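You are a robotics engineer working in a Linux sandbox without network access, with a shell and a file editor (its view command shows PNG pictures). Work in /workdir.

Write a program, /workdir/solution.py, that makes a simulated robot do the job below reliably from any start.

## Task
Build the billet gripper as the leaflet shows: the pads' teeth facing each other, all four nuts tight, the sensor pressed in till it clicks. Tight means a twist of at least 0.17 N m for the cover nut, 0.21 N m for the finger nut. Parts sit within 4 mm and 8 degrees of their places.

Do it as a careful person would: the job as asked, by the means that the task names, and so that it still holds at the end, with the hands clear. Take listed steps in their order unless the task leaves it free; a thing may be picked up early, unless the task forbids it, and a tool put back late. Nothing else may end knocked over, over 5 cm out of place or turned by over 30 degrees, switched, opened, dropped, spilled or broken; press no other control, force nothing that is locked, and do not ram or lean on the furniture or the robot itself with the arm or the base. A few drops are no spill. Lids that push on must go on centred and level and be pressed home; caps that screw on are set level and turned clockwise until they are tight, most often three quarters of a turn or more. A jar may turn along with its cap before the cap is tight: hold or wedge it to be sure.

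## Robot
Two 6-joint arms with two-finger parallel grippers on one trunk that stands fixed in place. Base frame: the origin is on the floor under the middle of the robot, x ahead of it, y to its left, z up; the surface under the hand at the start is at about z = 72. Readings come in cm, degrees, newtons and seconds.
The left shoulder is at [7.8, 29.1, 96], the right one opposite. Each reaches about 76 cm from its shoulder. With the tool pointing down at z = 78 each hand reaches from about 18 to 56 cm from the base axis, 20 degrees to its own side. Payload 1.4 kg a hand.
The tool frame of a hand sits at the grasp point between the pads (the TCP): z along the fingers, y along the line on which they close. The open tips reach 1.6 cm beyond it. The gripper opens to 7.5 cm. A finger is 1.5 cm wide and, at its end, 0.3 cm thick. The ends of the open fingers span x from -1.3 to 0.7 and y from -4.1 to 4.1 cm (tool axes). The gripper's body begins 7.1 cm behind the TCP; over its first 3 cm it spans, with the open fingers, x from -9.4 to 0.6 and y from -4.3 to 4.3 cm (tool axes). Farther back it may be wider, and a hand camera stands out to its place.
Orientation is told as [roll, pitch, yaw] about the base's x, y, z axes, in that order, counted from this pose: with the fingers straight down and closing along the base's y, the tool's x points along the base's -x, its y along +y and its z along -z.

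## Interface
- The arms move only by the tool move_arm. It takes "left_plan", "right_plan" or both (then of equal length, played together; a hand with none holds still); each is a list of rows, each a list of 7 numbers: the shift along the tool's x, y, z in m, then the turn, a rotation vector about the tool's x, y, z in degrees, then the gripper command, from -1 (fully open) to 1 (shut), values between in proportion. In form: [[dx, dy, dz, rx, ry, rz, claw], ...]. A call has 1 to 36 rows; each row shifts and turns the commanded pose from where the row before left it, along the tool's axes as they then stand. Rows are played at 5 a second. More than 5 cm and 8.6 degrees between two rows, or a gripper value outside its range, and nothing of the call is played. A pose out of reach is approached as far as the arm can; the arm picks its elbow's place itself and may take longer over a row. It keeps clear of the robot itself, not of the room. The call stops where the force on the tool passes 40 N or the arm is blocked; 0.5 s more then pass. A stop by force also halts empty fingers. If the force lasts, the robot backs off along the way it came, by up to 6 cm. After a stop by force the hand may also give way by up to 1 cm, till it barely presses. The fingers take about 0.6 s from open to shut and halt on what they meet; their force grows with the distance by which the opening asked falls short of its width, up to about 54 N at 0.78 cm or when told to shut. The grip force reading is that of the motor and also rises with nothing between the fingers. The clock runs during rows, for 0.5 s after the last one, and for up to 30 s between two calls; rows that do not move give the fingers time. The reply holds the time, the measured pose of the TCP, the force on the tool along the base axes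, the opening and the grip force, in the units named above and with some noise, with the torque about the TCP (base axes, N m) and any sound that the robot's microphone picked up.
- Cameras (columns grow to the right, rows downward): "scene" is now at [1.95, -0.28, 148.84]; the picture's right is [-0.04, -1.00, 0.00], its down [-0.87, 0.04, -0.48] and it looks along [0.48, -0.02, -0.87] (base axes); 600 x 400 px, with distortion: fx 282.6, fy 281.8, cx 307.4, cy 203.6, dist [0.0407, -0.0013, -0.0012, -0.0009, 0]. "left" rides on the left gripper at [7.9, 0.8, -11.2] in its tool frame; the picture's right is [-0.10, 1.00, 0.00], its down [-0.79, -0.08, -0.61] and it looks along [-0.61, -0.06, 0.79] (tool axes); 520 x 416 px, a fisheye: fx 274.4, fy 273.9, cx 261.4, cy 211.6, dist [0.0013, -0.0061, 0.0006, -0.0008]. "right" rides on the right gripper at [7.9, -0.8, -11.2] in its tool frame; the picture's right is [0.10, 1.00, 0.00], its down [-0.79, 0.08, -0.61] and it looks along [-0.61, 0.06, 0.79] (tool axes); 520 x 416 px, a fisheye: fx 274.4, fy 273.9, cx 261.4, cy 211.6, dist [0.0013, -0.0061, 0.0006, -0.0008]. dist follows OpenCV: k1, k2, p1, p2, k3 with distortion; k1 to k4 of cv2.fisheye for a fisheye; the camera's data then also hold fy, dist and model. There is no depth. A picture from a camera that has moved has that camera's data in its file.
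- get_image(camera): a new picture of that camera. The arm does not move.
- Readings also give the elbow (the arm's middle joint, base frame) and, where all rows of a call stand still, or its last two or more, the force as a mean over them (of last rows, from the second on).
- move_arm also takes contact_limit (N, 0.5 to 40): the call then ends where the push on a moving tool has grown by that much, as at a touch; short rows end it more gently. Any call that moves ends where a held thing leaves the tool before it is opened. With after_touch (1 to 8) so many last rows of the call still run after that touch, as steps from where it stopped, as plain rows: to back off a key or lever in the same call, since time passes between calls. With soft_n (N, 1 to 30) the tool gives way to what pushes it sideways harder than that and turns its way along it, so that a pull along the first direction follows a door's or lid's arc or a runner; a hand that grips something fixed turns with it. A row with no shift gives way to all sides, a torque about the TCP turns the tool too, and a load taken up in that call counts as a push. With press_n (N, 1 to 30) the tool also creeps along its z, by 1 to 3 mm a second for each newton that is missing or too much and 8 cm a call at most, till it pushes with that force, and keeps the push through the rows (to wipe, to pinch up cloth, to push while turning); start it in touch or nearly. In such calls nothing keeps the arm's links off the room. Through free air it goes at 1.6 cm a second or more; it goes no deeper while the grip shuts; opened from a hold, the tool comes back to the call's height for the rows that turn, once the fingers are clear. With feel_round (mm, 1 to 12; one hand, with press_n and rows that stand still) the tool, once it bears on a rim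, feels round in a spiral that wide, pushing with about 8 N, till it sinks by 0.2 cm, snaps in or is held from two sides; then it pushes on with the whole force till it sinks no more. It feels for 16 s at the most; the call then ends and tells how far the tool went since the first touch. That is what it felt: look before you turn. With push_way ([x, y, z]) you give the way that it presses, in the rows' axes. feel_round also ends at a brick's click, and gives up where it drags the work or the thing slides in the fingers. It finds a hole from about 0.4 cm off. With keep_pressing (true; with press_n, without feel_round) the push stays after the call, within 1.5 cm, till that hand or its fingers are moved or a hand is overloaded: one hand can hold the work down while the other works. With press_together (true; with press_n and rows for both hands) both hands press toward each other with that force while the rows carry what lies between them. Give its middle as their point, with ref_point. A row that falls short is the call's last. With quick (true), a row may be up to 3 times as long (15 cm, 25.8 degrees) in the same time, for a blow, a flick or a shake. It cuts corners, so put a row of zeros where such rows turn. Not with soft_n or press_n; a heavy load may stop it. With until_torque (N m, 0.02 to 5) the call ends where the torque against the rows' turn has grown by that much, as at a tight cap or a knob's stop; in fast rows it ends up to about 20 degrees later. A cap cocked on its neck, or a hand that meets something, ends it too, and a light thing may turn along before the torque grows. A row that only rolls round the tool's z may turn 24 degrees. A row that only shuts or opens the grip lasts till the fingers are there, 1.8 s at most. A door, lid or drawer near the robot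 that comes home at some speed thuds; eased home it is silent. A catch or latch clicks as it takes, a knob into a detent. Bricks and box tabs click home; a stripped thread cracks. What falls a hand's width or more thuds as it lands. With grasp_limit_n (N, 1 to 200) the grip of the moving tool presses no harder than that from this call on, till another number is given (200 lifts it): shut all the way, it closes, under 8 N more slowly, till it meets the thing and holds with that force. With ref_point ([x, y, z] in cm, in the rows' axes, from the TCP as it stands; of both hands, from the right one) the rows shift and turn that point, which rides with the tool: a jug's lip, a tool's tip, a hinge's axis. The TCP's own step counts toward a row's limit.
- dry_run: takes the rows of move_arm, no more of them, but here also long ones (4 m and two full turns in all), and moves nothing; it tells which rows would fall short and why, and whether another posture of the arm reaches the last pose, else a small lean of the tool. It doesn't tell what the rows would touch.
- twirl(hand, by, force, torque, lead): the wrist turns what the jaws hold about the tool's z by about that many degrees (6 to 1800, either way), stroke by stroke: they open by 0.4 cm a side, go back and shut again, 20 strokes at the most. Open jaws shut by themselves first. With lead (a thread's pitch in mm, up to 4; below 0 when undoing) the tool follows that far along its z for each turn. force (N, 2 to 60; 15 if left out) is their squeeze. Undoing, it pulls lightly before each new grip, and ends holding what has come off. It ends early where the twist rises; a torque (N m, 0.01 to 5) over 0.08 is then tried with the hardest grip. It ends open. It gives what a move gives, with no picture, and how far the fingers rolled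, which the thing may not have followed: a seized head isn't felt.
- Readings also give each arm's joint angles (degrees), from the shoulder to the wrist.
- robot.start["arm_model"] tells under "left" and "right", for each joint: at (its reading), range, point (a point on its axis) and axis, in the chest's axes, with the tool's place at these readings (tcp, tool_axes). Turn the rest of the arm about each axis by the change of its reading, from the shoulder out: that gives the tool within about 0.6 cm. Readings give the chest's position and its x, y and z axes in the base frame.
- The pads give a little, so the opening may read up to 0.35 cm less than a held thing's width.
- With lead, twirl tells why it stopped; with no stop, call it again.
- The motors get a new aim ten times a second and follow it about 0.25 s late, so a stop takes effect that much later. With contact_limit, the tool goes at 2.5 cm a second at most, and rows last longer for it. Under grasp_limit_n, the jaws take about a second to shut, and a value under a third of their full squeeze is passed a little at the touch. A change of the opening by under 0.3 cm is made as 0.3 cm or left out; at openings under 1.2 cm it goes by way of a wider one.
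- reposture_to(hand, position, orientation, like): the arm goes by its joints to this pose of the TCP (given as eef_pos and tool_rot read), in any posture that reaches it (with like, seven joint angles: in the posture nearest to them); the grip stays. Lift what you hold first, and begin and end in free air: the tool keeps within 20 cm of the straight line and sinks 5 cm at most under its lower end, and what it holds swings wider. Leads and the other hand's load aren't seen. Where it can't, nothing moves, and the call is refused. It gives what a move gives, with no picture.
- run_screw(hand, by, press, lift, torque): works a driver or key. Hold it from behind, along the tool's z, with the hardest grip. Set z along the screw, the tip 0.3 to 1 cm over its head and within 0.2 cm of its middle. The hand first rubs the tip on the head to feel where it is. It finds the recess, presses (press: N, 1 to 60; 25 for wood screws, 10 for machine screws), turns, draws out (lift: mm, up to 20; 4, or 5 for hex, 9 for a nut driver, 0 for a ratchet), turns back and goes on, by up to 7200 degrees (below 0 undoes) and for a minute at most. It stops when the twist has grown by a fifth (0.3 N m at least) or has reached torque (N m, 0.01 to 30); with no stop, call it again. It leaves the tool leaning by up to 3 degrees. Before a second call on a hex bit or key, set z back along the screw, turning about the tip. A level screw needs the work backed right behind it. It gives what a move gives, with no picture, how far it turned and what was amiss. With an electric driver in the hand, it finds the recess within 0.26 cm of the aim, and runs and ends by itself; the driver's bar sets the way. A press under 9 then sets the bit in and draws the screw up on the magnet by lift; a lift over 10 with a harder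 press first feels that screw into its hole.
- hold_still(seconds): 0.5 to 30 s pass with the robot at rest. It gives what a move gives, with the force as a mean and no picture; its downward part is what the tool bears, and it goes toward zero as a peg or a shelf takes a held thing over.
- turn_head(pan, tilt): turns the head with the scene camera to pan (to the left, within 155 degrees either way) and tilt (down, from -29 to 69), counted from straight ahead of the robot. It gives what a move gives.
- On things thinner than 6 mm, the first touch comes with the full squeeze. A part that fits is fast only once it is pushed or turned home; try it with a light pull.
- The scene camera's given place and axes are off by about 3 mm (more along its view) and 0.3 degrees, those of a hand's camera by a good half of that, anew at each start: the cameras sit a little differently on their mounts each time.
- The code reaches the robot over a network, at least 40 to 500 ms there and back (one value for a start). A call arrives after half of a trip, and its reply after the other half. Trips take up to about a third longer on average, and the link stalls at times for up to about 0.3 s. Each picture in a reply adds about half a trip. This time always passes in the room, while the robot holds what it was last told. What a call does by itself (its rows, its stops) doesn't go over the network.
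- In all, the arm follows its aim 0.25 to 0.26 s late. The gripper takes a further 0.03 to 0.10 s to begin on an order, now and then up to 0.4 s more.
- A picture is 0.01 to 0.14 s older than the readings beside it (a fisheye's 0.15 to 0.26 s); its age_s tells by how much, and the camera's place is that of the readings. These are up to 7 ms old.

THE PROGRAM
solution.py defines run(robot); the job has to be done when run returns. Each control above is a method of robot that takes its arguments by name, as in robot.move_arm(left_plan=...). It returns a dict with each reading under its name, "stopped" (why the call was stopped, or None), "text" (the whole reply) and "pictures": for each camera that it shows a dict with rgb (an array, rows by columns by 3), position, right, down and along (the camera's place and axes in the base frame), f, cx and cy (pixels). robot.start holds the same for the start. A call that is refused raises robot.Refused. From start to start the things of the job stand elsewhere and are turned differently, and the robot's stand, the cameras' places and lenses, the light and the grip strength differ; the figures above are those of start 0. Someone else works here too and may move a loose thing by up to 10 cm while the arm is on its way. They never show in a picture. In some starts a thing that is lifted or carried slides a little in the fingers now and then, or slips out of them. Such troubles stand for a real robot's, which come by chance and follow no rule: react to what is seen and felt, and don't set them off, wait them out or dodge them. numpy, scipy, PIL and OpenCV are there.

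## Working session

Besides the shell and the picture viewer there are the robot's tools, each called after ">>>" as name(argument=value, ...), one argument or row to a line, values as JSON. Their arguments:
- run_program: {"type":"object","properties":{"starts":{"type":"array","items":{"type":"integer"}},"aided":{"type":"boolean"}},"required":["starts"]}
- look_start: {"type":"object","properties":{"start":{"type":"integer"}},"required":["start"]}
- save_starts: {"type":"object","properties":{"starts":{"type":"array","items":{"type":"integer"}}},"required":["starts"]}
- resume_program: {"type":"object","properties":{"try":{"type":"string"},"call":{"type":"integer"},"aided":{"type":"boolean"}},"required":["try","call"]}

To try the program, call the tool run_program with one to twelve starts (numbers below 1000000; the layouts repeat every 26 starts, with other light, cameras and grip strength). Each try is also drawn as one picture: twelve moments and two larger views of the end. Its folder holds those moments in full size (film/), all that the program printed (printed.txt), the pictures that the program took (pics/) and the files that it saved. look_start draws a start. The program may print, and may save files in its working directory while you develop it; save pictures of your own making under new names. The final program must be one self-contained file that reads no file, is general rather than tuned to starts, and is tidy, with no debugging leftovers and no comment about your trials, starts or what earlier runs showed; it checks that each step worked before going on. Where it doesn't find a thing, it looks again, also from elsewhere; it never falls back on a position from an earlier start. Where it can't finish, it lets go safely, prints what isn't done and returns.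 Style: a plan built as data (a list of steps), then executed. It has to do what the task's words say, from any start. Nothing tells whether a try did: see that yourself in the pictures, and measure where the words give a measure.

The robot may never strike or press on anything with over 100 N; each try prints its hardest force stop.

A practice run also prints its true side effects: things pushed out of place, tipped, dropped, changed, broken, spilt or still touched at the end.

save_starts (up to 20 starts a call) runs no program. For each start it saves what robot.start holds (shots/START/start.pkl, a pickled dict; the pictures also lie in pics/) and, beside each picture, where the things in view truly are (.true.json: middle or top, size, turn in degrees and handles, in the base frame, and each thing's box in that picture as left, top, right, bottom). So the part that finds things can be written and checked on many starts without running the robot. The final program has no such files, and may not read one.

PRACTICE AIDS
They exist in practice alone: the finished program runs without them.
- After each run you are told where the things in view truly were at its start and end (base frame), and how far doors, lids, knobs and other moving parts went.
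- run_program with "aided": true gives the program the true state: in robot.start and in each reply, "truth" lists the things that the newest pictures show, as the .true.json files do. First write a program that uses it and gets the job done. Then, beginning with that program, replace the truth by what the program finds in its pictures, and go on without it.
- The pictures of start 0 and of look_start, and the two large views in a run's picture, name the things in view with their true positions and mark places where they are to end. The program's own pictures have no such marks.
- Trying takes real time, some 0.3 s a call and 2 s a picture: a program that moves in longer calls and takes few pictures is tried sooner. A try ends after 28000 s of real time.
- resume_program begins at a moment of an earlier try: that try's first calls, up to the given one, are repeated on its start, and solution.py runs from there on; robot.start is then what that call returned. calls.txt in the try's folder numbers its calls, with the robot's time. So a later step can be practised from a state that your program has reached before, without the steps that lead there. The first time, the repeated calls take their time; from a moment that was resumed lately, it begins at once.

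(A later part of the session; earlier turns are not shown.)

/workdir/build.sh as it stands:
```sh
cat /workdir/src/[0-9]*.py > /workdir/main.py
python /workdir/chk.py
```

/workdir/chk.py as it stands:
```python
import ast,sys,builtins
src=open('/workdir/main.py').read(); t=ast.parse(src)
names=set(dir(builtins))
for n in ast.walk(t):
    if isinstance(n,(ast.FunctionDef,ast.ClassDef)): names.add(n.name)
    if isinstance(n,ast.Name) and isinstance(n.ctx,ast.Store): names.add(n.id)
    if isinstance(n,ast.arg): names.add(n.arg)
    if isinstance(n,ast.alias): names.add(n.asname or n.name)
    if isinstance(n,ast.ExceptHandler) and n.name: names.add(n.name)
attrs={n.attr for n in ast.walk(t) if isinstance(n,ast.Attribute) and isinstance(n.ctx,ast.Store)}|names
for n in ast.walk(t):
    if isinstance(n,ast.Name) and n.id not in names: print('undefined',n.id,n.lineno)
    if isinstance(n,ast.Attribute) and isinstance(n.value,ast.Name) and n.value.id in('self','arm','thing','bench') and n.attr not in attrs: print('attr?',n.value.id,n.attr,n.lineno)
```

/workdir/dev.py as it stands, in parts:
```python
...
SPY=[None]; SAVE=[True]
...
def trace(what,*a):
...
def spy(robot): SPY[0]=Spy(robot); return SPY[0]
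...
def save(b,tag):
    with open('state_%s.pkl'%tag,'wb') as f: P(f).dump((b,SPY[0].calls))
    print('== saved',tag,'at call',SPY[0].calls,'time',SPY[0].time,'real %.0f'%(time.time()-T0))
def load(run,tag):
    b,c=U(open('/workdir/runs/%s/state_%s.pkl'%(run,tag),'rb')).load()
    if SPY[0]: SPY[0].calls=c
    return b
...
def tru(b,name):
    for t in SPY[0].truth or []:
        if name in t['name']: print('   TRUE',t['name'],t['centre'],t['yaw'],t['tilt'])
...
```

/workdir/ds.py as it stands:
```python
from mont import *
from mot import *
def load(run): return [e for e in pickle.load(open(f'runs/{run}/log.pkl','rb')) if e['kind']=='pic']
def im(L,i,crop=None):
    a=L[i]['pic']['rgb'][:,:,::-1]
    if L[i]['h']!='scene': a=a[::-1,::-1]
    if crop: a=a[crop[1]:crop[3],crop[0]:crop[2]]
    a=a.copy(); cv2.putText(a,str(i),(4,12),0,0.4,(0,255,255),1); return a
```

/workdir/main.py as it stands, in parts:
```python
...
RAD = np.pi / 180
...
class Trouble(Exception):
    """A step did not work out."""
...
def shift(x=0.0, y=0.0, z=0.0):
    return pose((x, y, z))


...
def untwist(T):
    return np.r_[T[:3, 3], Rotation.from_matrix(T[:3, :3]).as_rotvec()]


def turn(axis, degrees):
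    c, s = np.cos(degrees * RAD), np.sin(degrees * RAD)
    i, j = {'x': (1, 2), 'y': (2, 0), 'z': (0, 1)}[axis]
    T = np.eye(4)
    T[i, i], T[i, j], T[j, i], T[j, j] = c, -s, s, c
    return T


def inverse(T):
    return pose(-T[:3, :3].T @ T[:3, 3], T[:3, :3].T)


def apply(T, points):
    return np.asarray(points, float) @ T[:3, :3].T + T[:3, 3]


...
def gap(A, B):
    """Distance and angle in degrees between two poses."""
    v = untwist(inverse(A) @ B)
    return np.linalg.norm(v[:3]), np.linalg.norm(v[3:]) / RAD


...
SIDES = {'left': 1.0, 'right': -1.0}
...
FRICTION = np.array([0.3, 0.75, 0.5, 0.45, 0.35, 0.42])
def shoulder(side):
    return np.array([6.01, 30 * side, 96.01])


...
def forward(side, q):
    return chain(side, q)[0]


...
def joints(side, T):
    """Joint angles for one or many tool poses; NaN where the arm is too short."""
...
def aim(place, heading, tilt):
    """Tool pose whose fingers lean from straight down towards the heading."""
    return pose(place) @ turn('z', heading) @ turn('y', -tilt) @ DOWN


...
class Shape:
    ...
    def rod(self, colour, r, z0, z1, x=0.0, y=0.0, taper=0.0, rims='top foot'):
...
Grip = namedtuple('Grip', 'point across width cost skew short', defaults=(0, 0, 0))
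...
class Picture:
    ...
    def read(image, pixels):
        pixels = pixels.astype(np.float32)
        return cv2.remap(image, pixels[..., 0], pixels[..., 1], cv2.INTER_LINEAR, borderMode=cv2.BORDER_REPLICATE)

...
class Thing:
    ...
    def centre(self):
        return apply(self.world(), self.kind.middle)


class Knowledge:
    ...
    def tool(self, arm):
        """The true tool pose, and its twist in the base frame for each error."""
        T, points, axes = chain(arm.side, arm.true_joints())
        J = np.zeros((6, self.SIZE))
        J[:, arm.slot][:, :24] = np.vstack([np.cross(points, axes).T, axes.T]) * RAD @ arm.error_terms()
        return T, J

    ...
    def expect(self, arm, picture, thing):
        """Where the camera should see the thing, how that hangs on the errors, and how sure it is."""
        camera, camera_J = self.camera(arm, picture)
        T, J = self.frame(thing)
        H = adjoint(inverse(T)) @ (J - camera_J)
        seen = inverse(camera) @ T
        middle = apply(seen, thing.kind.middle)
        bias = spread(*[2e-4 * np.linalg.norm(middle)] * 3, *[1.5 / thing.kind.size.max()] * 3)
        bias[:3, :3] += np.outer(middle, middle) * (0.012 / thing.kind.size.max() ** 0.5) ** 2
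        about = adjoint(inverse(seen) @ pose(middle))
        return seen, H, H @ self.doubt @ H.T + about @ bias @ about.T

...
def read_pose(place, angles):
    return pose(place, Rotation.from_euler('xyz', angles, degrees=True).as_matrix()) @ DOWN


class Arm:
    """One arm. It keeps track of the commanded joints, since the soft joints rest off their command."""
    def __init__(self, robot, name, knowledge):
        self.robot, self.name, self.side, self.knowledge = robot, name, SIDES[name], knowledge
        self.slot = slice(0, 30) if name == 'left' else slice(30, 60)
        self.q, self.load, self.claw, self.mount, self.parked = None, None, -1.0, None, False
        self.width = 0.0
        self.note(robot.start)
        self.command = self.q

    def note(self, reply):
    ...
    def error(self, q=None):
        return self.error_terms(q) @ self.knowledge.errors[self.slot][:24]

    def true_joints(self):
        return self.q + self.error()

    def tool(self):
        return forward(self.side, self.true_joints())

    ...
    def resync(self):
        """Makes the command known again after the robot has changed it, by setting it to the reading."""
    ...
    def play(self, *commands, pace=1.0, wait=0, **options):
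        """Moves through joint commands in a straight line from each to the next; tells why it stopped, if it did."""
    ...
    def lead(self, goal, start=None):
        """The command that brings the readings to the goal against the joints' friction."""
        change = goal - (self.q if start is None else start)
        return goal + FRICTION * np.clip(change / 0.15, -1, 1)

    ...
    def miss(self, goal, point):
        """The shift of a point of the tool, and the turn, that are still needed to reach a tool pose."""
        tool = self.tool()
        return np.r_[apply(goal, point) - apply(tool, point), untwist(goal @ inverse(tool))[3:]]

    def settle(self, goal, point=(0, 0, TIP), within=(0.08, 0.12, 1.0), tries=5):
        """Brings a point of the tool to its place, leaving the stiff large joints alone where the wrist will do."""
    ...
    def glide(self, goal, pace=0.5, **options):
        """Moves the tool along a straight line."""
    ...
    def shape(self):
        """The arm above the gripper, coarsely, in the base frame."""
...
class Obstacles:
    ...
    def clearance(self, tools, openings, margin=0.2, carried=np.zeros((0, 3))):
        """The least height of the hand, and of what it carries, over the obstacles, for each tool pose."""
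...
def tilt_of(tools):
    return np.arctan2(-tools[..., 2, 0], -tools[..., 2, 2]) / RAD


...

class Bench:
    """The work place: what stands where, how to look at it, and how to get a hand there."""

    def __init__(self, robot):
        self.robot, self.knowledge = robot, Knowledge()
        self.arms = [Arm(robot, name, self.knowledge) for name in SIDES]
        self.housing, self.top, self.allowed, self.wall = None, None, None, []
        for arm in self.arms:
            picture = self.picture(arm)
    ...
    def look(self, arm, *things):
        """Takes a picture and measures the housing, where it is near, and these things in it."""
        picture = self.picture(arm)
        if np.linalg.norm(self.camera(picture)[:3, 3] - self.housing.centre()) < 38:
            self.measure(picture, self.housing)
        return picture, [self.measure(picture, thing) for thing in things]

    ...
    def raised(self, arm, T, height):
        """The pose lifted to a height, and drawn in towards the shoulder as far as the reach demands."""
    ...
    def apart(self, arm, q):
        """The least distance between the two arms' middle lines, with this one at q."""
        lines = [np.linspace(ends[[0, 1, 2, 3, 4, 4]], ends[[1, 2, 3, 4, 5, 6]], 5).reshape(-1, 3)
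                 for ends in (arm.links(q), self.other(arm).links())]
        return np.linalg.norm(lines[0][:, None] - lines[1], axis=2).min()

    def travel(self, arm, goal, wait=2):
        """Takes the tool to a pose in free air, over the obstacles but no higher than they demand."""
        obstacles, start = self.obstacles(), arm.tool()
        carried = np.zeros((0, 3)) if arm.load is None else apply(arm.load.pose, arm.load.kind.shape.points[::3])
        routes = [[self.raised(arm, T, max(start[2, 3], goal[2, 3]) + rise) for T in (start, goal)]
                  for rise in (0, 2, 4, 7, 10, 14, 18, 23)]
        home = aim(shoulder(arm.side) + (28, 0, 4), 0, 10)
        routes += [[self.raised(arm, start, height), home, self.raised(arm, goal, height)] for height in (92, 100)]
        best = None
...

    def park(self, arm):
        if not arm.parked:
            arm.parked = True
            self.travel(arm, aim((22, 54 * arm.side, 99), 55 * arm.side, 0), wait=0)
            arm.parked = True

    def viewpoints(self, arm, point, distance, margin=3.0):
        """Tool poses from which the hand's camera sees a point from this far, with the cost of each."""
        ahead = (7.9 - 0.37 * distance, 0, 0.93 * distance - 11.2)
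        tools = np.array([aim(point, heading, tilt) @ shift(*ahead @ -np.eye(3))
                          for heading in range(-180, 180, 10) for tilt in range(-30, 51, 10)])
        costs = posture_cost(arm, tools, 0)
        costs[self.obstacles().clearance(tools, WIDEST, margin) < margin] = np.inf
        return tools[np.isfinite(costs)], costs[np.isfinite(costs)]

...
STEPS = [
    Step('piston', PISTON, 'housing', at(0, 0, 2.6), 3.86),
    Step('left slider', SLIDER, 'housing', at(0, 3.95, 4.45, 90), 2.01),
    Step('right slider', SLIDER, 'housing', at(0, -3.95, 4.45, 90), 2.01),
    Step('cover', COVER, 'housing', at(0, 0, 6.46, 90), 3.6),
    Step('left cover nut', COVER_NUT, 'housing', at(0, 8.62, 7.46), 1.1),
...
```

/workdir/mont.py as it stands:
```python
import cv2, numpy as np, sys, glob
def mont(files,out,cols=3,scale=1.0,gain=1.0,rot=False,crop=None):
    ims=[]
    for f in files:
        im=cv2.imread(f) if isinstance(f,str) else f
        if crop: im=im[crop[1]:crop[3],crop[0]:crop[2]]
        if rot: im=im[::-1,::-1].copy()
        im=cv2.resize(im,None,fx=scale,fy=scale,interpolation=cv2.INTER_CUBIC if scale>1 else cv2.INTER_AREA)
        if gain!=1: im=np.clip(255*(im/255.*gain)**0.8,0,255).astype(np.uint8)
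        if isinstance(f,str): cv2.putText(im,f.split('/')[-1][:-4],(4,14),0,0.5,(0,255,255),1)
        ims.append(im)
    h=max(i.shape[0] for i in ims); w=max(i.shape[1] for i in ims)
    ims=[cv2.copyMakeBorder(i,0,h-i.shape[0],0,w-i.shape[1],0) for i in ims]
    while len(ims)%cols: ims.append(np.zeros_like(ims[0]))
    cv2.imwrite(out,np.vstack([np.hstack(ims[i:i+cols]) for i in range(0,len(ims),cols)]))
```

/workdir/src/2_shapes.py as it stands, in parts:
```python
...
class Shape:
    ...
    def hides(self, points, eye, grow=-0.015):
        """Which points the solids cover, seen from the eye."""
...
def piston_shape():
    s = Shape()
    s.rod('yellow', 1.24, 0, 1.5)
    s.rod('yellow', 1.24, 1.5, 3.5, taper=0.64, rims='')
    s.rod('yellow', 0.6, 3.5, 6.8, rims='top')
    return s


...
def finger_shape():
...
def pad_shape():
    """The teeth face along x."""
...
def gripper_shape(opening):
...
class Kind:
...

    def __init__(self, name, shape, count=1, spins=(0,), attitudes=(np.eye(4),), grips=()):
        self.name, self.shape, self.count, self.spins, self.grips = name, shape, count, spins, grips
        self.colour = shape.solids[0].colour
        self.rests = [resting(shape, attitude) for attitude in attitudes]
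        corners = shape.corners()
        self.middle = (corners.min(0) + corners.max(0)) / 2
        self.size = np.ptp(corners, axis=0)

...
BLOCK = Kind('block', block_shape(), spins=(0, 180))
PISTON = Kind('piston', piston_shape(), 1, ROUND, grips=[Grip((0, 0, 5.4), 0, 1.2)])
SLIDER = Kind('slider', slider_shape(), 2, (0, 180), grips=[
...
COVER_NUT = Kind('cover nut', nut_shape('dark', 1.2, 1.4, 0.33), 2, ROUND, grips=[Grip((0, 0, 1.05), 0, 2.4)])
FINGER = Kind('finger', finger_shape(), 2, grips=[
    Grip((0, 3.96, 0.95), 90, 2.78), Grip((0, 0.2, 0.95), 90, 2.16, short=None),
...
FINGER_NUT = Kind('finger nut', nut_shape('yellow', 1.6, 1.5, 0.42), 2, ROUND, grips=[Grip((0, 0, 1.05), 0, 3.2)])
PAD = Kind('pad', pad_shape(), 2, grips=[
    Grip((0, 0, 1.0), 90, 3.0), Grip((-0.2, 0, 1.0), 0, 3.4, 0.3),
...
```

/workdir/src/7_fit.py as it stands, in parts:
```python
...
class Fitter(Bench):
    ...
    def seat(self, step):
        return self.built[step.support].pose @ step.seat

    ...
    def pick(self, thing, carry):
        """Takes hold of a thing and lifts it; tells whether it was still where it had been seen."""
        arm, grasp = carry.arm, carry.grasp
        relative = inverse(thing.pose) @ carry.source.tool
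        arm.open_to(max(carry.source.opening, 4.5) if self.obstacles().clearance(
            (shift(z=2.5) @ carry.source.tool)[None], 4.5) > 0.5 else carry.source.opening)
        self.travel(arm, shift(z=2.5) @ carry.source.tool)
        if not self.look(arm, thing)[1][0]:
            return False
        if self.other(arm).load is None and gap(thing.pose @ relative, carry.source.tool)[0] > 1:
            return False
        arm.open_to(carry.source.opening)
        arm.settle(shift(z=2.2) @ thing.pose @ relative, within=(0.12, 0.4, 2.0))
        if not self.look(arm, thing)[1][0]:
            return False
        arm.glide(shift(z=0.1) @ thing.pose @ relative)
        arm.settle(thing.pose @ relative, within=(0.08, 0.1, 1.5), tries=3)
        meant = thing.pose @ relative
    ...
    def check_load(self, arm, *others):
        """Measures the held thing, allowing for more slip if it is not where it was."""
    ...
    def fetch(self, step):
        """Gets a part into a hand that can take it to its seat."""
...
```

View /workdir/v/a.png

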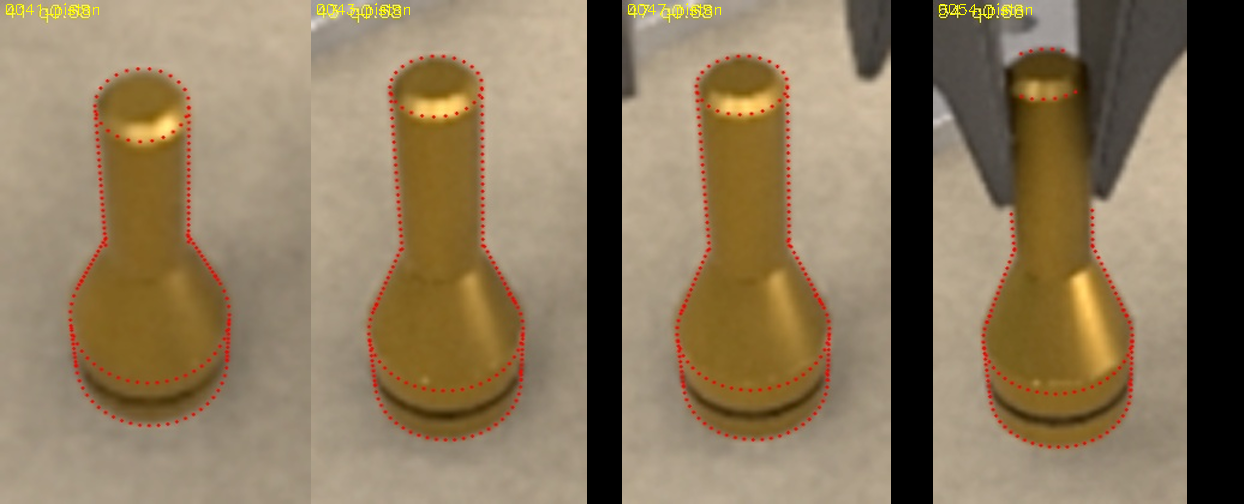

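```bash
cd /workdir && cat > ed.py <<'E'
def sub(f,a,b,n=1):
    import glob
    f=glob.glob('/workdir/src/%s*'%f)[0] if isinstance(f,int) else f
    s=open(f).read(); assert a in s,(f,a); open(f,'w').write(s.replace(a,b,n))
def between(f,a,z,b):
    import glob
    f=glob.glob('/workdir/src/%s*'%f)[0] if isinstance(f,int) else f
    s=open(f).read(); i=s.index(a); j=s.index(z,i+1) if z else len(s); open(f,'w').write(s[:i]+b+s[j:])
E
python - <<'E'
from ed import *
sub(2,'''    s.rod('yellow', 1.24, 0, 1.5)
    s.rod('yellow', 1.24, 1.5, 3.5, taper=0.64, rims='')
    s.rod('yellow', 0.6, 3.5, 6.8, rims='top')
''','''    s.rod('yellow', 1.22, 0, 1.5)
    s.rod('yellow', 1.22, 1.5, 3.5, taper=0.67, rims='')
    s.rod('yellow', 0.55, 3.5, 6.62, rims='')
    s.rod('yellow', 0.55, 6.62, 6.8, taper=0.1, rims='top')
''')
sub(2,"Grip((0, 0, 5.4), 0, 1.2)","Grip((0, 0, 5.4), 0, 1.1)")
sub(4,"(0.012 / thing.kind.size.max() ** 0.5) ** 2","(0.1 / thing.kind.size.max() ** 1.15 + 0.02 * (thing.kind.size[1] < 4)) ** 2")
between(6,"    def travel(","    def park(",'''    def route(self, arm, goal):
        """The corners of a free way in joint angles, over the obstacles but no higher than they demand."""
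        obstacles, start = self.obstacles(), arm.tool()
        carried = np.zeros((0, 3)) if arm.load is None else apply(arm.load.pose, arm.load.kind.shape.points[::3])
        routes = [[self.raised(arm, T, max(start[2, 3], goal[2, 3]) + rise) for T in (start, goal)]
                  for rise in (0, 2, 4, 7, 10, 14, 18, 23)]
        home = aim(shoulder(arm.side) + (28, 0, 4), 0, 10)
        routes += [[self.raised(arm, start, height), home, self.raised(arm, goal, height)] for height in (92, 100)]
        distance, angle = gap(start, goal)
        margin, height = (0.4, 0.3) if distance < 2.5 and angle < 12 else (1.2, 1.0)
        best = None
        for route in routes:
            corners = [arm.true_joints()] + [joints(arm.side, T) for T in route + [goal]]
            if not np.isfinite(corners).all():
                continue
            legs = [np.linspace(a, b, 2 + int(np.abs(b - a).max() / 1.5)) for a, b in zip(corners, corners[1:])]
            tools = [np.array([forward(arm.side, q) for q in leg]) for leg in legs]
            spare = obstacles.clearance(np.vstack(tools[1:-1]), arm.opening, margin, carried).min() - height
            for leg, end in ((tools[0], 0), (tools[-1], -1)):
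                heights = obstacles.clearance(leg, arm.opening, 0.2, carried)
                spare = min(spare, heights.min() - min(heights[end], 0.3) + 0.2)
            if best is None or spare > best[0]:
                best = spare, corners, np.vstack(legs)
            if spare >= 0:
                break
        if best is None or best[0] < -0.8:
            raise Trouble('no free way for the %s hand' % arm.name)
        return best[1], min(self.apart(arm, q) for q in best[2][::3]) > APART

    def travel(self, arm, goal, wait=2):
        """Takes the tool to a pose in free air; the other arm makes way if it has to."""
        corners, clear = self.route(arm, goal)
        if not clear and not arm.parked:
            self.park(self.other(arm))
        readings = [arm.q] + [q - arm.error(q) for q in corners[1:]]
        why = arm.play(*(arm.lead(b, a) for a, b in zip(readings, readings[1:]) if np.abs(b - a).max() > 0.05),
                       pace=1.0 if arm.load is None else 0.6, wait=wait)
        if why:
            raise Trouble('the %s hand was stopped on its way: %s' % (arm.name, why))
        if np.abs(arm.command - arm.q).max() > 3:
            arm.resync()

''')
between(6,"    def park(","    def viewpoints(",'''    def park(self, arm):
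        rest = aim((22, 54 * arm.side, 99), 55 * arm.side, 0)
        if gap(arm.tool(), rest)[0] > 5:
            self.travel(arm, rest, wait=0, alone=True)

''')
sub(6,"def travel(self, arm, goal, wait=2):","def travel(self, arm, goal, wait=2, alone=False):")
sub(6,"if not clear and not arm.parked:","if not clear and not alone:")
sub(6,"class Bench:","APART = 13.0\n\n\nclass Bench:")
sub(4,'''self.q, self.load, self.claw, self.mount, self.parked = None, None, -1.0, None, False
        self.width = 0.0''','''self.q, self.load, self.claw, self.mount, self.width = None, None, -1.0, None, 0.0''')
sub(7,"if self.other(arm).load is None and gap(","if gap(")
E
cat >> src/7_fit.py <<'E'

    # -------- fitting

    def call_witness(self, arm, point):
        """Brings the other hand's camera to see the held part from another side; gives that arm if it can."""
        other, thing = self.other(arm), arm.load
        tools, costs = (np.concatenate(parts) for parts in zip(*(self.viewpoints(other, point, d) for d in (20, 24, 29))))
        tools, costs = np.concatenate([tools, other.tool()[None]]), np.r_[costs, -1.0]
        rays = point - (tools @ other.mount)[:, :3, 3]
        distance = np.linalg.norm(rays, axis=1)
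        own = (point - (arm.tool() @ arm.mount)[:3, 3])[:2]
        across = np.abs(rays[:, 0] * own[1] - rays[:, 1] * own[0]) / np.linalg.norm(own) / distance
        merit = 6 * np.minimum(across, 0.75) - distance / 6 - 0.4 * costs
        merit[-1] -= 9 * (rays[-1] @ (tools[-1] @ other.mount)[:3, 2] < 0.8 * distance[-1])
        hand, points = gripper_shape(arm.opening), apply(thing.pose, thing.kind.shape.points[::3])
        options = []
        for k in np.argsort(-merit)[:150]:
            if len(options) < 25 and self.apart(other, joints(other.side, tools[k])) > APART + 1:
                eye = apply(inverse(arm.tool()), (tools[k] @ other.mount)[:3, 3])
                options.append((merit[k] - 4 * hand.hides(points, eye, 0.1).mean(), k))
        for _, k in sorted(options, reverse=True)[:6]:
            if k == len(tools) - 1:
                return other
            if self.route(other, tools[k])[1]:
                self.travel(other, tools[k])
                return other
        return None

    def insert(self, step, carry):
        arm, thing, support = carry.arm, carry.arm.load, self.built[step.support]
        spin = min((turn('z', a) for a in thing.kind.spins), key=lambda spin: gap(self.seat(step) @ spin, carry.target.thing)[1])

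        def goal(height, x=0.0, y=0.0):
            return shift(x, y, height) @ self.seat(step) @ spin @ inverse(thing.pose)

        def nose():
            return apply(thing.pose, thing.kind.nose)

        def off():
            return -arm.miss(goal(0), nose()) * [1, 1, 1, 57, 57, 57]

        seen = [] if support is self.housing else [support]
        self.travel(arm, goal(step.rise + 1.5))
        self.check_load(arm, *seen)
        trace('hover', off())
        witness = self.call_witness(arm, apply(arm.tool(), nose()))
        arm.glide(goal(step.rise + 0.6))
        for _ in range(2):
            arm.settle(goal(step.rise + 0.45), nose(), (0.04, 0.2, 1.0))
            arm.play(wait=1)
            trace('settled', off())
            self.check_load(arm, *seen)
            trace('own', off())
            if witness:
                self.look(witness, *seen, thing)
                trace('witness', off())
        return goal, nose, off
E
python - <<'E'
from ed import *
sub(2,"attitudes=(np.eye(4),), grips=()):","attitudes=(np.eye(4),), grips=(), nose=(0, 0, 0)):")
sub(2,"self.colour = shape.solids[0].colour","self.colour, self.nose = shape.solids[0].colour, nose")
sub(2,"finger_shape(), 2, grips","finger_shape(), 2, nose=(0, 3.96, 0), grips")
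sub(2,"pad_shape(), 2, grips","pad_shape(), 2, nose=(-0.41, 0, 0), grips")
E
sh build.sh
cat > solution.py <<'E'
import sys; sys.path.insert(0,'/workdir')
from dev import *
def run(robot):
    robot=spy(robot); b=load('011_start0','cal'); s=STEPS[0]
    c=b.fetch(s); a=c.arm; print(a.load.centre()); tru(b,'piston'); save(b,'held')
    goal,nose,off=b.insert(s,c); save(b,'over')
    for h in (3.9,3.3,2.7,2.1,1.5,.9,.3,-.3,-.9):
        a.glide(goal(h),pace=.2); print(h,off(),a.command-a.q)
    b.look(a,a.load); tru(b,'piston'); print(a.load.centre())
E
sed -i 's/            if r.get(.truth.): s.truth=r\[.truth.\]/            if r.get("truth"): s.truth=r["truth"]/' dev.py
```

```text
(no output)
```

>>> resume_program(
  try="011_start0",
  call=39,
  aided=true,
)

```text
start 0: the program ran to its end; ended at 111 s after 39 calls; force stops 0; side effects: bg piston is still touched; picture: runs/012_start0/film.png
truly, at the start (base frame, cm): wedge piston middle [43.3, 30.2, 75.4], turned 148.0 degrees; cover plate middle [57.0, 30.2, 72.5], turned -58.0 degrees; jaw slider middle [47.1, -27.3, 74.8], turned -29.0 degrees; gripper finger middle [39.0, 17.6, 72.8], turned 94.0 degrees; toothed pad middle [33.6, -4.4, 72.8], turned -162.0 degrees; jaw slider middle [72.5, -29.4, 74.8], turned -133.0 degrees; gripper finger middle [40.1, 24.7, 72.8], turned -99.0 degrees; toothed pad middle [56.7, -36.6, 72.8], turned -154.0 degrees; cover nut middle [62.9, -18.6, 72.7], turned 8.0 degrees; finger nut middle [29.8, -33.5, 72.7], turned 145.0 degrees; cover nut middle [34.5, 11.5, 72.7], turned -35.0 degrees; finger nut middle [35.8, -32.0, 72.7], turned 116.0 degrees; jaw sensor middle [28.8, -19.5, 72.8], turned -141.0 degrees; short billet middle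 [39.8, -57.5, 73.6], turned -87.0 degrees; short billet middle [39.8, -66.0, 73.6], turned -94.0 degrees; short billet middle [52.8, -57.5, 73.6], turned 88.0 degrees
truly, at the end (base frame, cm): wedge piston middle [50.9, -1.1, 78.2], turned 119.0 degrees; cover plate middle [57.0, 30.2, 72.5], turned -58.0 degrees; jaw slider middle [47.1, -27.3, 74.8], turned -29.0 degrees; gripper finger middle [39.0, 17.6, 72.8], turned 94.0 degrees; toothed pad middle [33.6, -4.4, 72.8], turned -162.0 degrees; jaw slider middle [72.5, -29.4, 74.8], turned -133.0 degrees; gripper finger middle [40.1, 24.7, 72.8], turned -99.0 degrees; toothed pad middle [56.7, -36.6, 72.8], turned -154.0 degrees; cover nut middle [62.9, -18.6, 72.7], turned 8.0 degrees; finger nut middle [29.8, -33.5, 72.7], turned 145.0 degrees; cover nut middle [34.5, 11.5, 72.7], turned -35.0 degrees; finger nut middle [35.8, -32.0, 72.7], turned 116.0 degrees; jaw sensor middle [28.8, -19.5, 72.8], turned -141.0 degrees; leaflet middle [80.4, -1.4, 85.3], turned -92.0 degrees; short billet middle [39.8, -57.5, 73.6], turned -87.0 degrees; short billet middle [39.8, -66.0, 73.6], turned -94.0 degrees
#39 carry piston left 0.25 final Grip(point=(0, 0, 5.4), across=0, width=1.1, cost=0, skew=0, short=0) 20.0 19.99
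  #41 l sees piston q0.67 n77 blur 10.2 surprise 1.0
  #43 l sees piston q0.67 n99 blur 2.1 surprise 2.3
  #44 l sees piston q0.66 n99 blur 1.4 surprise 1.2
#48 pick miss [ 0.12 -0.    0.13  0.33 -0.06 -0.05]
#49 closed 1.1 1.1
  #51 l sees piston(held) q0.68 n82 blur 2.0 surprise 1.0
[43.46 29.92 77.39]
   TRUE wedge piston [42.8, 30.1, 77.5] 148.0 1
== saved held at call 51 time 87.0 real 19
  #53 l sees housing q0.74 n574 blur 1.8 surprise 1.2
  #53 l sees piston(held) q0.70 n82 blur 1.2 surprise 0.6
#53 hover [-0.4   0.31  4.96  0.31  0.91 -0.09]
#60 settled [-0.2   0.18  4.11  0.07  0.43  0.04]
  #61 l sees housing q0.75 n579 blur 0.9 surprise 0.6
  #61 l sees piston(held) q0.69 n82 blur 1.1 surprise 0.6
#61 own [-0.19  0.17  4.12  0.09  0.43  0.06]
#67 settled [-0.18  0.18  4.03  0.22  0.25  0.11]
  #68 l sees housing q0.75 n579 blur 1.0 surprise 2.0
  #68 l sees piston(held) q0.69 n63 blur 1.1 surprise 1.1
#68 own [-0.14  0.22  4.01  0.18  0.17  0.19]
== saved over at call 68 time 103.0 real 26
3.9 [-0.14  0.    3.71  0.14 -0.06 -0.06] [-0.1   1.19 -1.91  0.72 -0.37 -0.36]
3.3 [-0.12  0.07  2.76  0.22  0.26 -0.04] [-0.11  0.53 -0.67  0.2  -0.36  0.02]
2.7 [-0.09  0.2   2.69  0.28  0.36  0.11] [ 0.13 -0.96  1.07 -1.2  -0.05  0.05]
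2.1 [-0.13  0.1   2.14  0.22  0.27  0.06] [ 0.03 -0.66  0.75 -0.97 -0.1  -0.06]
1.5 [-0.05 -0.    1.31 -0.1   0.08 -0.14] [-0.02  0.64 -0.11  0.06  0.06 -0.01]
0.9 [-0.09  0.02  0.45  0.14  0.33 -0.01] [ 0.04  0.15  0.66 -0.39  0.41  0.28]
0.3 [ 0.02  0.11  0.22 -0.07 -0.08  0.14] [ 0.03 -0.39 -0.38  0.18  0.15 -0.15]
-0.3 [ 0.02 -0.09  0.22 -0.09 -0.11 -0.05] [ 0.07  0.96  0.51 -1.2   0.02 -0.02]
-0.9 [ 0.01 -0.2   0.28 -0.46 -0.6  -0.11] [-0.12  2.25 -0.11 -0.71  0.03 -0.05]
  #78 l sees housing q0.74 n586 blur 1.4 surprise 3.7
  #78 l sees piston(held) q0.57 n14 blur 1.5 surprise 0.5
   TRUE wedge piston [50.9, -1.1, 78.2] 119.0 0
[51.31 -1.26 78.09]
```

```bash
cd /workdir && cat >> dev.py <<'E'

_play=Arm.play; LOUD=[False]
def play(self,*c,**k):
    c0,q0=self.command.copy(),self.q.copy(); r=_play(self,*c,**k)
    with open('play.pkl','ab') as f: pickle.dump(dict(c=SPY[0].calls,arm=self.name,c0=c0,q0=q0,c1=self.command.copy(),q1=self.q.copy(),n=len(c),k=k,load=self.load and self.load.kind.name,force=self.reply[self.name+'_force'],torque=self.reply[self.name+'_torque'],opening=self.opening),f)
    if LOUD[0]: print('   #%d dc'%SPY[0].calls,self.command-c0,'dq',self.q-q0,'lag',self.command-self.q)
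    return r
Arm.play=play
def plays(run):
    out=[]
    with open('/workdir/runs/%s/play.pkl'%run,'rb') as f:
        while True:
            try: out.append(pickle.load(f))
            except EOFError: return out
E
cat > solution.py <<'E'
import sys; sys.path.insert(0,'/workdir')
from dev import *
def run(robot):
    robot=spy(robot); b=load('012_start0','over'); a=b.arms[0]
    a.glide(shift(z=3)@a.tool()); print(a.q,a.command-a.q)
    base=a.command.copy()
    for j in (1,2,3,4,0):
        f=FRICTION[j]; out=[]; q0=a.q.copy(); o=a.command.copy()
        seq=[2.5*f]+[2.5*f+k*.1 for k in (1,2,3,4,5)]+[-2.5*f]+[-2.5*f-k*.1 for k in (1,2,3,4,5)]+[0]
        for d in seq:
            c=base.copy(); c[j]+=d; a.play(c); out.append((d,a.command[j]-a.q[j]))
        print(j,np.array(out)[:,1],'others moved',a.q-q0)
    rng=np.random.default_rng(0)
    for k in range(8):
        c=base+rng.normal(0,.5,6); alt=np.array([1,-1,1,-1,1,1])
        a.play(*[c+FRICTION*alt*x for x in (2,-1.7,1.4,-1.2,1,-.8,.6,0)]); l=a.command-a.q; a.play(wait=2); print('dither',l,a.command-a.q)
E
```

```text
(no output)
```

>>> resume_program(
  try="012_start0",
  call=68,
)

```text
start 0: the program ran to its end; ended at 181 s after 82 calls; force stops 0; side effects: bg piston is still touched; picture: runs/013_start0/film.png
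truly, at the start (base frame, cm): wedge piston middle [43.3, 30.2, 75.4], turned 148.0 degrees; cover plate middle [57.0, 30.2, 72.5], turned -58.0 degrees; jaw slider middle [47.1, -27.3, 74.8], turned -29.0 degrees; gripper finger middle [39.0, 17.6, 72.8], turned 94.0 degrees; toothed pad middle [33.6, -4.4, 72.8], turned -162.0 degrees; jaw slider middle [72.5, -29.4, 74.8], turned -133.0 degrees; gripper finger middle [40.1, 24.7, 72.8], turned -99.0 degrees; toothed pad middle [56.7, -36.6, 72.8], turned -154.0 degrees; cover nut middle [62.9, -18.6, 72.7], turned 8.0 degrees; finger nut middle [29.8, -33.5, 72.7], turned 145.0 degrees; cover nut middle [34.5, 11.5, 72.7], turned -35.0 degrees; finger nut middle [35.8, -32.0, 72.7], turned 116.0 degrees; jaw sensor middle [28.8, -19.5, 72.8], turned -141.0 degrees; short billet middle [39.8, -57.5, 73.6], turned -87.0 degrees; short billet middle [39.8, -66.0, 73.6], turned -94.0 degrees; short billet middle [52.8, -57.5, 73.6], turned 88.0 degrees
truly, at the end (base frame, cm): wedge piston middle [49.9, -0.9, 83.5], turned 120.0 degrees; cover plate middle [57.0, 30.2, 72.5], turned -58.0 degrees; jaw slider middle [47.1, -27.3, 74.8], turned -29.0 degrees; gripper finger middle [39.0, 17.6, 72.8], turned 94.0 degrees; toothed pad middle [33.6, -4.4, 72.8], turned -162.0 degrees; jaw slider middle [72.5, -29.4, 74.8], turned -133.0 degrees; gripper finger middle [40.1, 24.7, 72.8], turned -99.0 degrees; toothed pad middle [56.7, -36.6, 72.8], turned -154.0 degrees; cover nut middle [62.9, -18.6, 72.7], turned 8.0 degrees; finger nut middle [29.8, -33.5, 72.7], turned 145.0 degrees; cover nut middle [34.5, 11.5, 72.7], turned -35.0 degrees; finger nut middle [35.8, -32.0, 72.7], turned 116.0 degrees; jaw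 sensor middle [28.8, -19.5, 72.8], turned -141.0 degrees; leaflet middle [80.4, -1.4, 85.3], turned -92.0 degrees; short billet middle [39.8, -57.5, 73.6], turned -87.0 degrees; short billet middle [39.8, -66.0, 73.6], turned -94.0 degrees
[34.   63.69 30.76 68.34 91.14  7.54] [ 0.04  0.69 -1.38  0.54 -0.07 -0.04]
1 [ 0.22  0.65  0.83  1.03 -0.24 -0.23 -2.85 -2.97 -3.13 -1.83 -2.06 -2.16 -0.64] others moved [ 0.09  1.33 -2.63  1.89 -0.08  0.01]
2 [-0.72 -1.16 -1.38 -1.48 -2.19 -2.54 -1.5  -2.09 -0.51 -1.69 -1.71 -1.03 -2.3 ] others moved [-0.06 -0.84  3.54 -2.41 -0.06 -0.04]
3 [-0.16  0.55  0.65  0.33  0.64 -0.46 -0.31 -0.14 -0.69 -0.82  0.    0.04  0.58] others moved [ 0.03  0.45 -0.6   0.47  0.07  0.04]
4 [ 0.47  0.57  0.67  0.36  0.48  0.58 -0.44 -0.55 -0.22 -0.32 -0.43 -0.43  0.35] others moved [-0.04 -0.15  0.6  -0.19 -0.35 -0.03]
0 [ 0.39  0.37  0.47  0.44  0.44  0.45 -0.33 -0.2  -0.21 -0.25 -0.25 -0.21  0.54] others moved [-0.52  0.15 -0.91  0.46  0.03 -0.03]
dither [ 0.02 -0.31 -0.26 -0.23  0.09  0.11] [ 0.02 -0.61  0.26 -0.55  0.11  0.11]
dither [ 0.05  0.15 -1.78  0.51  0.07 -0.09] [ 0.05  0.27 -2.06  0.68  0.07 -0.09]
dither [-0.06 -0.3  -0.96  0.06  0.13  0.04] [-0.06 -0.63 -0.33 -0.34  0.15  0.04]
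dither [ 0.28 -0.19 -1.66  0.48  0.15  0.17] [ 0.09 -0.08 -1.68  0.39  0.15  0.18]
dither [ 0.03 -0.65  0.83 -0.86  0.15  0.01] [ 0.03 -0.49  0.48 -0.67  0.12 -0.09]
dither [-0.11  0.03 -2.24  0.74  0.18 -0.06] [-0.12 -0.02 -2.12  0.67  0.18 -0.07]
dither [-0.04  0.46 -2.88  1.23  0.01 -0.01] [-0.08  0.19 -2.33  0.76  0.03 -0.05]
dither [-0.02 -0.13 -0.81 -0.14  0.01 -0.21] [-0.02 -0.13 -0.81 -0.14  0.01 -0.21]
```

```bash
cd /workdir && cat > t11.py <<'E'
from dev import *
import ds
R=[]
for run in ('006_start0',):
    for e in ds.load(run):
        for n in SIDES:
            r=e['r']; q=np.delete(np.array(r[n+'_joint angles'],float),2); T=read_pose(r[n+'_eef_pos'],r[n+'_tool_rot']); F=forward(SIDES[n],q)
            R.append((n,q,T,np.r_[T[:3,3]-F[:3,3],untwist(T@inverse(F))[3:]/RAD],joints(SIDES[n],T)-q))
print(r['left_joint angles'],r['left_eef_pos'],r['left_tool_rot'])
np.set_printoptions(precision=3)
for n in SIDES:
    S={tuple(x[1].round(0)):x for x in R if x[0]==n}.values()
    E=np.array([x[3] for x in S]); D=np.array([x[4] for x in S]); Q=np.array([x[1] for x in S]); print(n,len(E),E.mean(0),E.std(0)); print(np.nanmean(D,0),np.nanstd(D,0))
    for lo,hi in((0,40),(40,60),(60,90),(90,180)):
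        m=(Q[:,2]>lo)&(Q[:,2]<hi)
        if m.any(): print(lo,m.sum(),D[m].mean(0),D[m].std(0))
E
python t11.py; grep -n "joint" runs/013_start0/calls.txt | head -3
```

```text
[-53.5, 9.9, 0.0, 96.3, 73.7, 90.1, -3.4] [22.08, 52.19, 96.92] [0.1, -0.1, 50.1]
left 45 [-0.02  -0.006 -0.011  0.009  0.006 -0.009] [0.025 0.026 0.029 0.044 0.05  0.056]
[ 0.018 -0.023  0.063 -0.031  0.01   0.007] [0.038 0.055 0.096 0.073 0.045 0.044]
0 5 [ 0.011 -0.045  0.097 -0.036  0.019  0.02 ] [0.037 0.069 0.126 0.068 0.055 0.043]
40 7 [ 0.03  -0.043  0.077 -0.046  0.013 -0.007] [0.01  0.051 0.096 0.064 0.052 0.047]
60 11 [ 0.016 -0.015  0.109 -0.055  0.002  0.007] [0.035 0.053 0.106 0.098 0.035 0.048]
90 22 [ 0.017 -0.015  0.028 -0.013  0.011  0.009] [0.044 0.05  0.064 0.054 0.043 0.041]
right 54 [-0.016 -0.001 -0.004  0.009  0.004  0.003] [0.027 0.023 0.03  0.048 0.057 0.05 ]
[ 0.    -0.018  0.038 -0.013 -0.011 -0.   ] [0.038 0.054 0.091 0.075 0.041 0.047]
0 1 [ 0.046  0.043 -0.03   0.017  0.046 -0.026] [0. 0. 0. 0. 0. 0.]
40 9 [-0.005 -0.014  0.014 -0.001 -0.023 -0.021] [0.033 0.088 0.173 0.122 0.027 0.035]
60 18 [ 0.004 -0.023  0.051 -0.03  -0.012  0.009] [0.041 0.051 0.067 0.062 0.04  0.053]
90 26 [-0.002 -0.018  0.04  -0.006 -0.009  0.002] [0.037 0.036 0.055 0.058 0.043 0.045]
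```

```bash
cd /workdir && cat > solution.py <<'E'
import sys; sys.path.insert(0,'/workdir')
from dev import *
def run(robot):
    robot=spy(robot); b=load('012_start0','over'); a=b.arms[0]
    a.glide(shift(z=3)@a.tool()); base=a.command.copy(); print(base)
    def show(t):
        q=np.delete(np.array(a.reply['left_joint angles']),2); print(t,'lag',a.command-q,'ik',a.q-q,'xyz',forward(1,a.command)[:3,3]-a.told[:3,3])
    for k in range(4): a.play(wait=1); show('wait')
    for k in range(2): a.note(robot.hold_still(seconds=2)); show('still')
    for k in range(3):
        for g in(1,-1): a.play(base+[g*1.5,0,0,0,0,0]); show('pan%+d'%g)
    for k in range(3):
        for g in(1,-1): a.play(base+[0,g*2,0,0,0,0]); show('lift%+d'%g)
E
```

```text
(no output)
```

>>> resume_program(
  try="012_start0",
  call=68,
)

```text
start 0: the program ran to its end; ended at 122 s after 19 calls; force stops 0; side effects: bg piston is still touched; picture: runs/014_start0/film.png
truly, at the start (base frame, cm): wedge piston middle [43.3, 30.2, 75.4], turned 148.0 degrees; cover plate middle [57.0, 30.2, 72.5], turned -58.0 degrees; jaw slider middle [47.1, -27.3, 74.8], turned -29.0 degrees; gripper finger middle [39.0, 17.6, 72.8], turned 94.0 degrees; toothed pad middle [33.6, -4.4, 72.8], turned -162.0 degrees; jaw slider middle [72.5, -29.4, 74.8], turned -133.0 degrees; gripper finger middle [40.1, 24.7, 72.8], turned -99.0 degrees; toothed pad middle [56.7, -36.6, 72.8], turned -154.0 degrees; cover nut middle [62.9, -18.6, 72.7], turned 8.0 degrees; finger nut middle [29.8, -33.5, 72.7], turned 145.0 degrees; cover nut middle [34.5, 11.5, 72.7], turned -35.0 degrees; finger nut middle [35.8, -32.0, 72.7], turned 116.0 degrees; jaw sensor middle [28.8, -19.5,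 72.8], turned -141.0 degrees; short billet middle [39.8, -57.5, 73.6], turned -87.0 degrees; short billet middle [39.8, -66.0, 73.6], turned -94.0 degrees; short billet middle [52.8, -57.5, 73.6], turned 88.0 degrees
truly, at the end (base frame, cm): wedge piston middle [50.3, -0.2, 83.6], turned 119.0 degrees; cover plate middle [57.0, 30.2, 72.5], turned -58.0 degrees; jaw slider middle [47.1, -27.3, 74.8], turned -29.0 degrees; gripper finger middle [39.0, 17.6, 72.8], turned 94.0 degrees; toothed pad middle [33.6, -4.4, 72.8], turned -162.0 degrees; jaw slider middle [72.5, -29.4, 74.8], turned -133.0 degrees; gripper finger middle [40.1, 24.7, 72.8], turned -99.0 degrees; toothed pad middle [56.7, -36.6, 72.8], turned -154.0 degrees; cover nut middle [62.9, -18.6, 72.7], turned 8.0 degrees; finger nut middle [29.8, -33.5, 72.7], turned 145.0 degrees; cover nut middle [34.5, 11.5, 72.7], turned -35.0 degrees; finger nut middle [35.8, -32.0, 72.7], turned 116.0 degrees; jaw sensor middle [28.8, -19.5, 72.8], turned -141.0 degrees; leaflet middle [80.4, -1.4, 85.3], turned -92.0 degrees; short billet middle [39.8, -57.5, 73.6], turned -87.0 degrees; short billet middle [39.8, -66.0, 73.6], turned -94.0 degrees
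[34.04 64.38 29.38 68.88 91.07  7.5 ]
wait lag [ 0.04  0.38 -1.02  0.28 -0.03 -0.  ] ik [ 0.06  0.01 -0.09  0.07  0.03  0.11] xyz [ 0.16 -0.09  0.11]
wait lag [ 0.04  0.38 -1.02  0.28 -0.03 -0.  ] ik [ 0.06  0.01 -0.09  0.07  0.03  0.11] xyz [ 0.16 -0.09  0.11]
wait lag [ 0.04  0.38 -1.02  0.28 -0.03 -0.  ] ik [ 0.07 -0.06  0.08 -0.03  0.03  0.12] xyz [ 0.17 -0.09  0.12]
wait lag [ 0.04  0.38 -1.02  0.28 -0.03 -0.  ] ik [ 0.07 -0.06  0.08 -0.03  0.03  0.12] xyz [ 0.17 -0.09  0.12]
still lag [ 0.04  0.38 -1.02  0.28 -0.03 -0.  ] ik [ 0.07 -0.07  0.13 -0.06  0.03  0.12] xyz [ 0.17 -0.09  0.13]
still lag [ 0.04  0.38 -1.02  0.28 -0.03 -0.  ] ik [ 0.07 -0.08  0.18 -0.1   0.03  0.12] xyz [ 0.17 -0.09  0.14]
pan+1 lag [ 0.24  0.38 -1.02  0.28 -0.13 -0.  ] ik [ 0.02 -0.11  0.25 -0.13  0.02  0.07] xyz [ 0.02 -0.31  0.15]
pan-1 lag [-0.46 -0.82  0.58 -0.92 -0.03 -0.  ] ik [-0.04  0.03 -0.08  0.05 -0.    0.05] xyz [0.47 0.16 0.49]
pan+1 lag [ 0.34 -1.72  2.78 -1.92 -0.03 -0.1 ] ik [ 0.05 -0.17  0.27 -0.11 -0.04  0.02] xyz [-0.04 -0.29  0.27]
pan-1 lag [-0.36 -1.52  1.08 -1.12  0.07 -0.  ] ik [-0.03 -0.2   0.35 -0.25  0.06  0.07] xyz [0.44 0.1  0.87]
pan+1 lag [ 0.24 -1.12  0.48 -0.72 -0.03 -0.  ] ik [ 0.04 -0.14  0.29 -0.13  0.06  0.04] xyz [ 0.15 -0.36  0.81]
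pan-1 lag [-0.16 -1.22 -0.02 -0.32  0.17 -0.  ] ik [ 0.01 -0.11  0.11 -0.12  0.04  0.01] xyz [ 0.36 -0.    1.07]
lift+1 lag [ 0.34  1.08 -2.42  0.78  0.07 -0.  ] ik [-0.02  0.11 -0.2   0.11  0.09  0.02] xyz [ 0.1  -0.48  0.16]
lift-1 lag [ 0.34 -1.12 -2.12  0.78  0.17  0.1 ] ik [ 0.01  0.01 -0.    0.06  0.06  0.08] xyz [ 0.32 -0.55  2.02]
lift+1 lag [ 0.34  1.98 -3.62  1.88  0.07  0.1 ] ik [0.03 0.   0.07 0.03 0.07 0.05] xyz [ 0.02 -0.37 -0.08]
lift-1 lag [ 0.24 -0.32 -2.82  0.88  0.07 -0.  ] ik [-0.   -0.01  0.05 -0.07 -0.   -0.05] xyz [ 0.4  -0.52  1.64]
lift+1 lag [ 0.24  1.48 -1.72  0.58 -0.03 -0.  ] ik [-0.02 -0.   -0.03  0.04  0.01 -0.01] xyz [-0.04 -0.28 -0.54]
lift-1 lag [ 0.24 -2.32 -1.12  0.08  0.17  0.1 ] ik [ 0.   -0.42  0.77 -0.46  0.04  0.  ] xyz [ 0.46 -0.54  2.6 ]
```

```bash
cd /workdir && cat > solution.py <<'E'
import sys; sys.path.insert(0,'/workdir')
from dev import *
def run(robot):
    robot=spy(robot); b=load('012_start0','over'); a=b.arms[0]
    a.glide(shift(z=4)@a.tool()); T=a.tool()
    def show(t):
        q=np.delete(np.array(a.reply['left_joint angles']),2); d=forward(1,a.command)[:3,3]-a.told[:3,3]; print(t,'lag',a.command-q,'rtz',turn('z',34)[:3,:3]@d,a.reply['left_force'])
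    for k in range(3):
        for g in(1,-1): a.play(a.command+[0,0,0,0,0,g*3]); show('roll%+d'%g)
    a.glide(T@turn('y',-20*np.sign(tilt_of(T@turn('y',-5))-tilt_of(T)))); base=a.command.copy(); print(base,tilt_of(a.tool()))
    for k in range(3):
        for g in(1,-1): a.play(base+[g*1.5,0,0,0,0,0]); show('pan%+d'%g)
    for k in range(4):
        for g in(1,-1): a.play(base+[0,g*2,0,0,0,0]); show('lift%+d'%g)
    for k in range(10): a.play(base+[0,.3*k,0,0,0,0]); show('creep')
E
```

```text
(no output)
```

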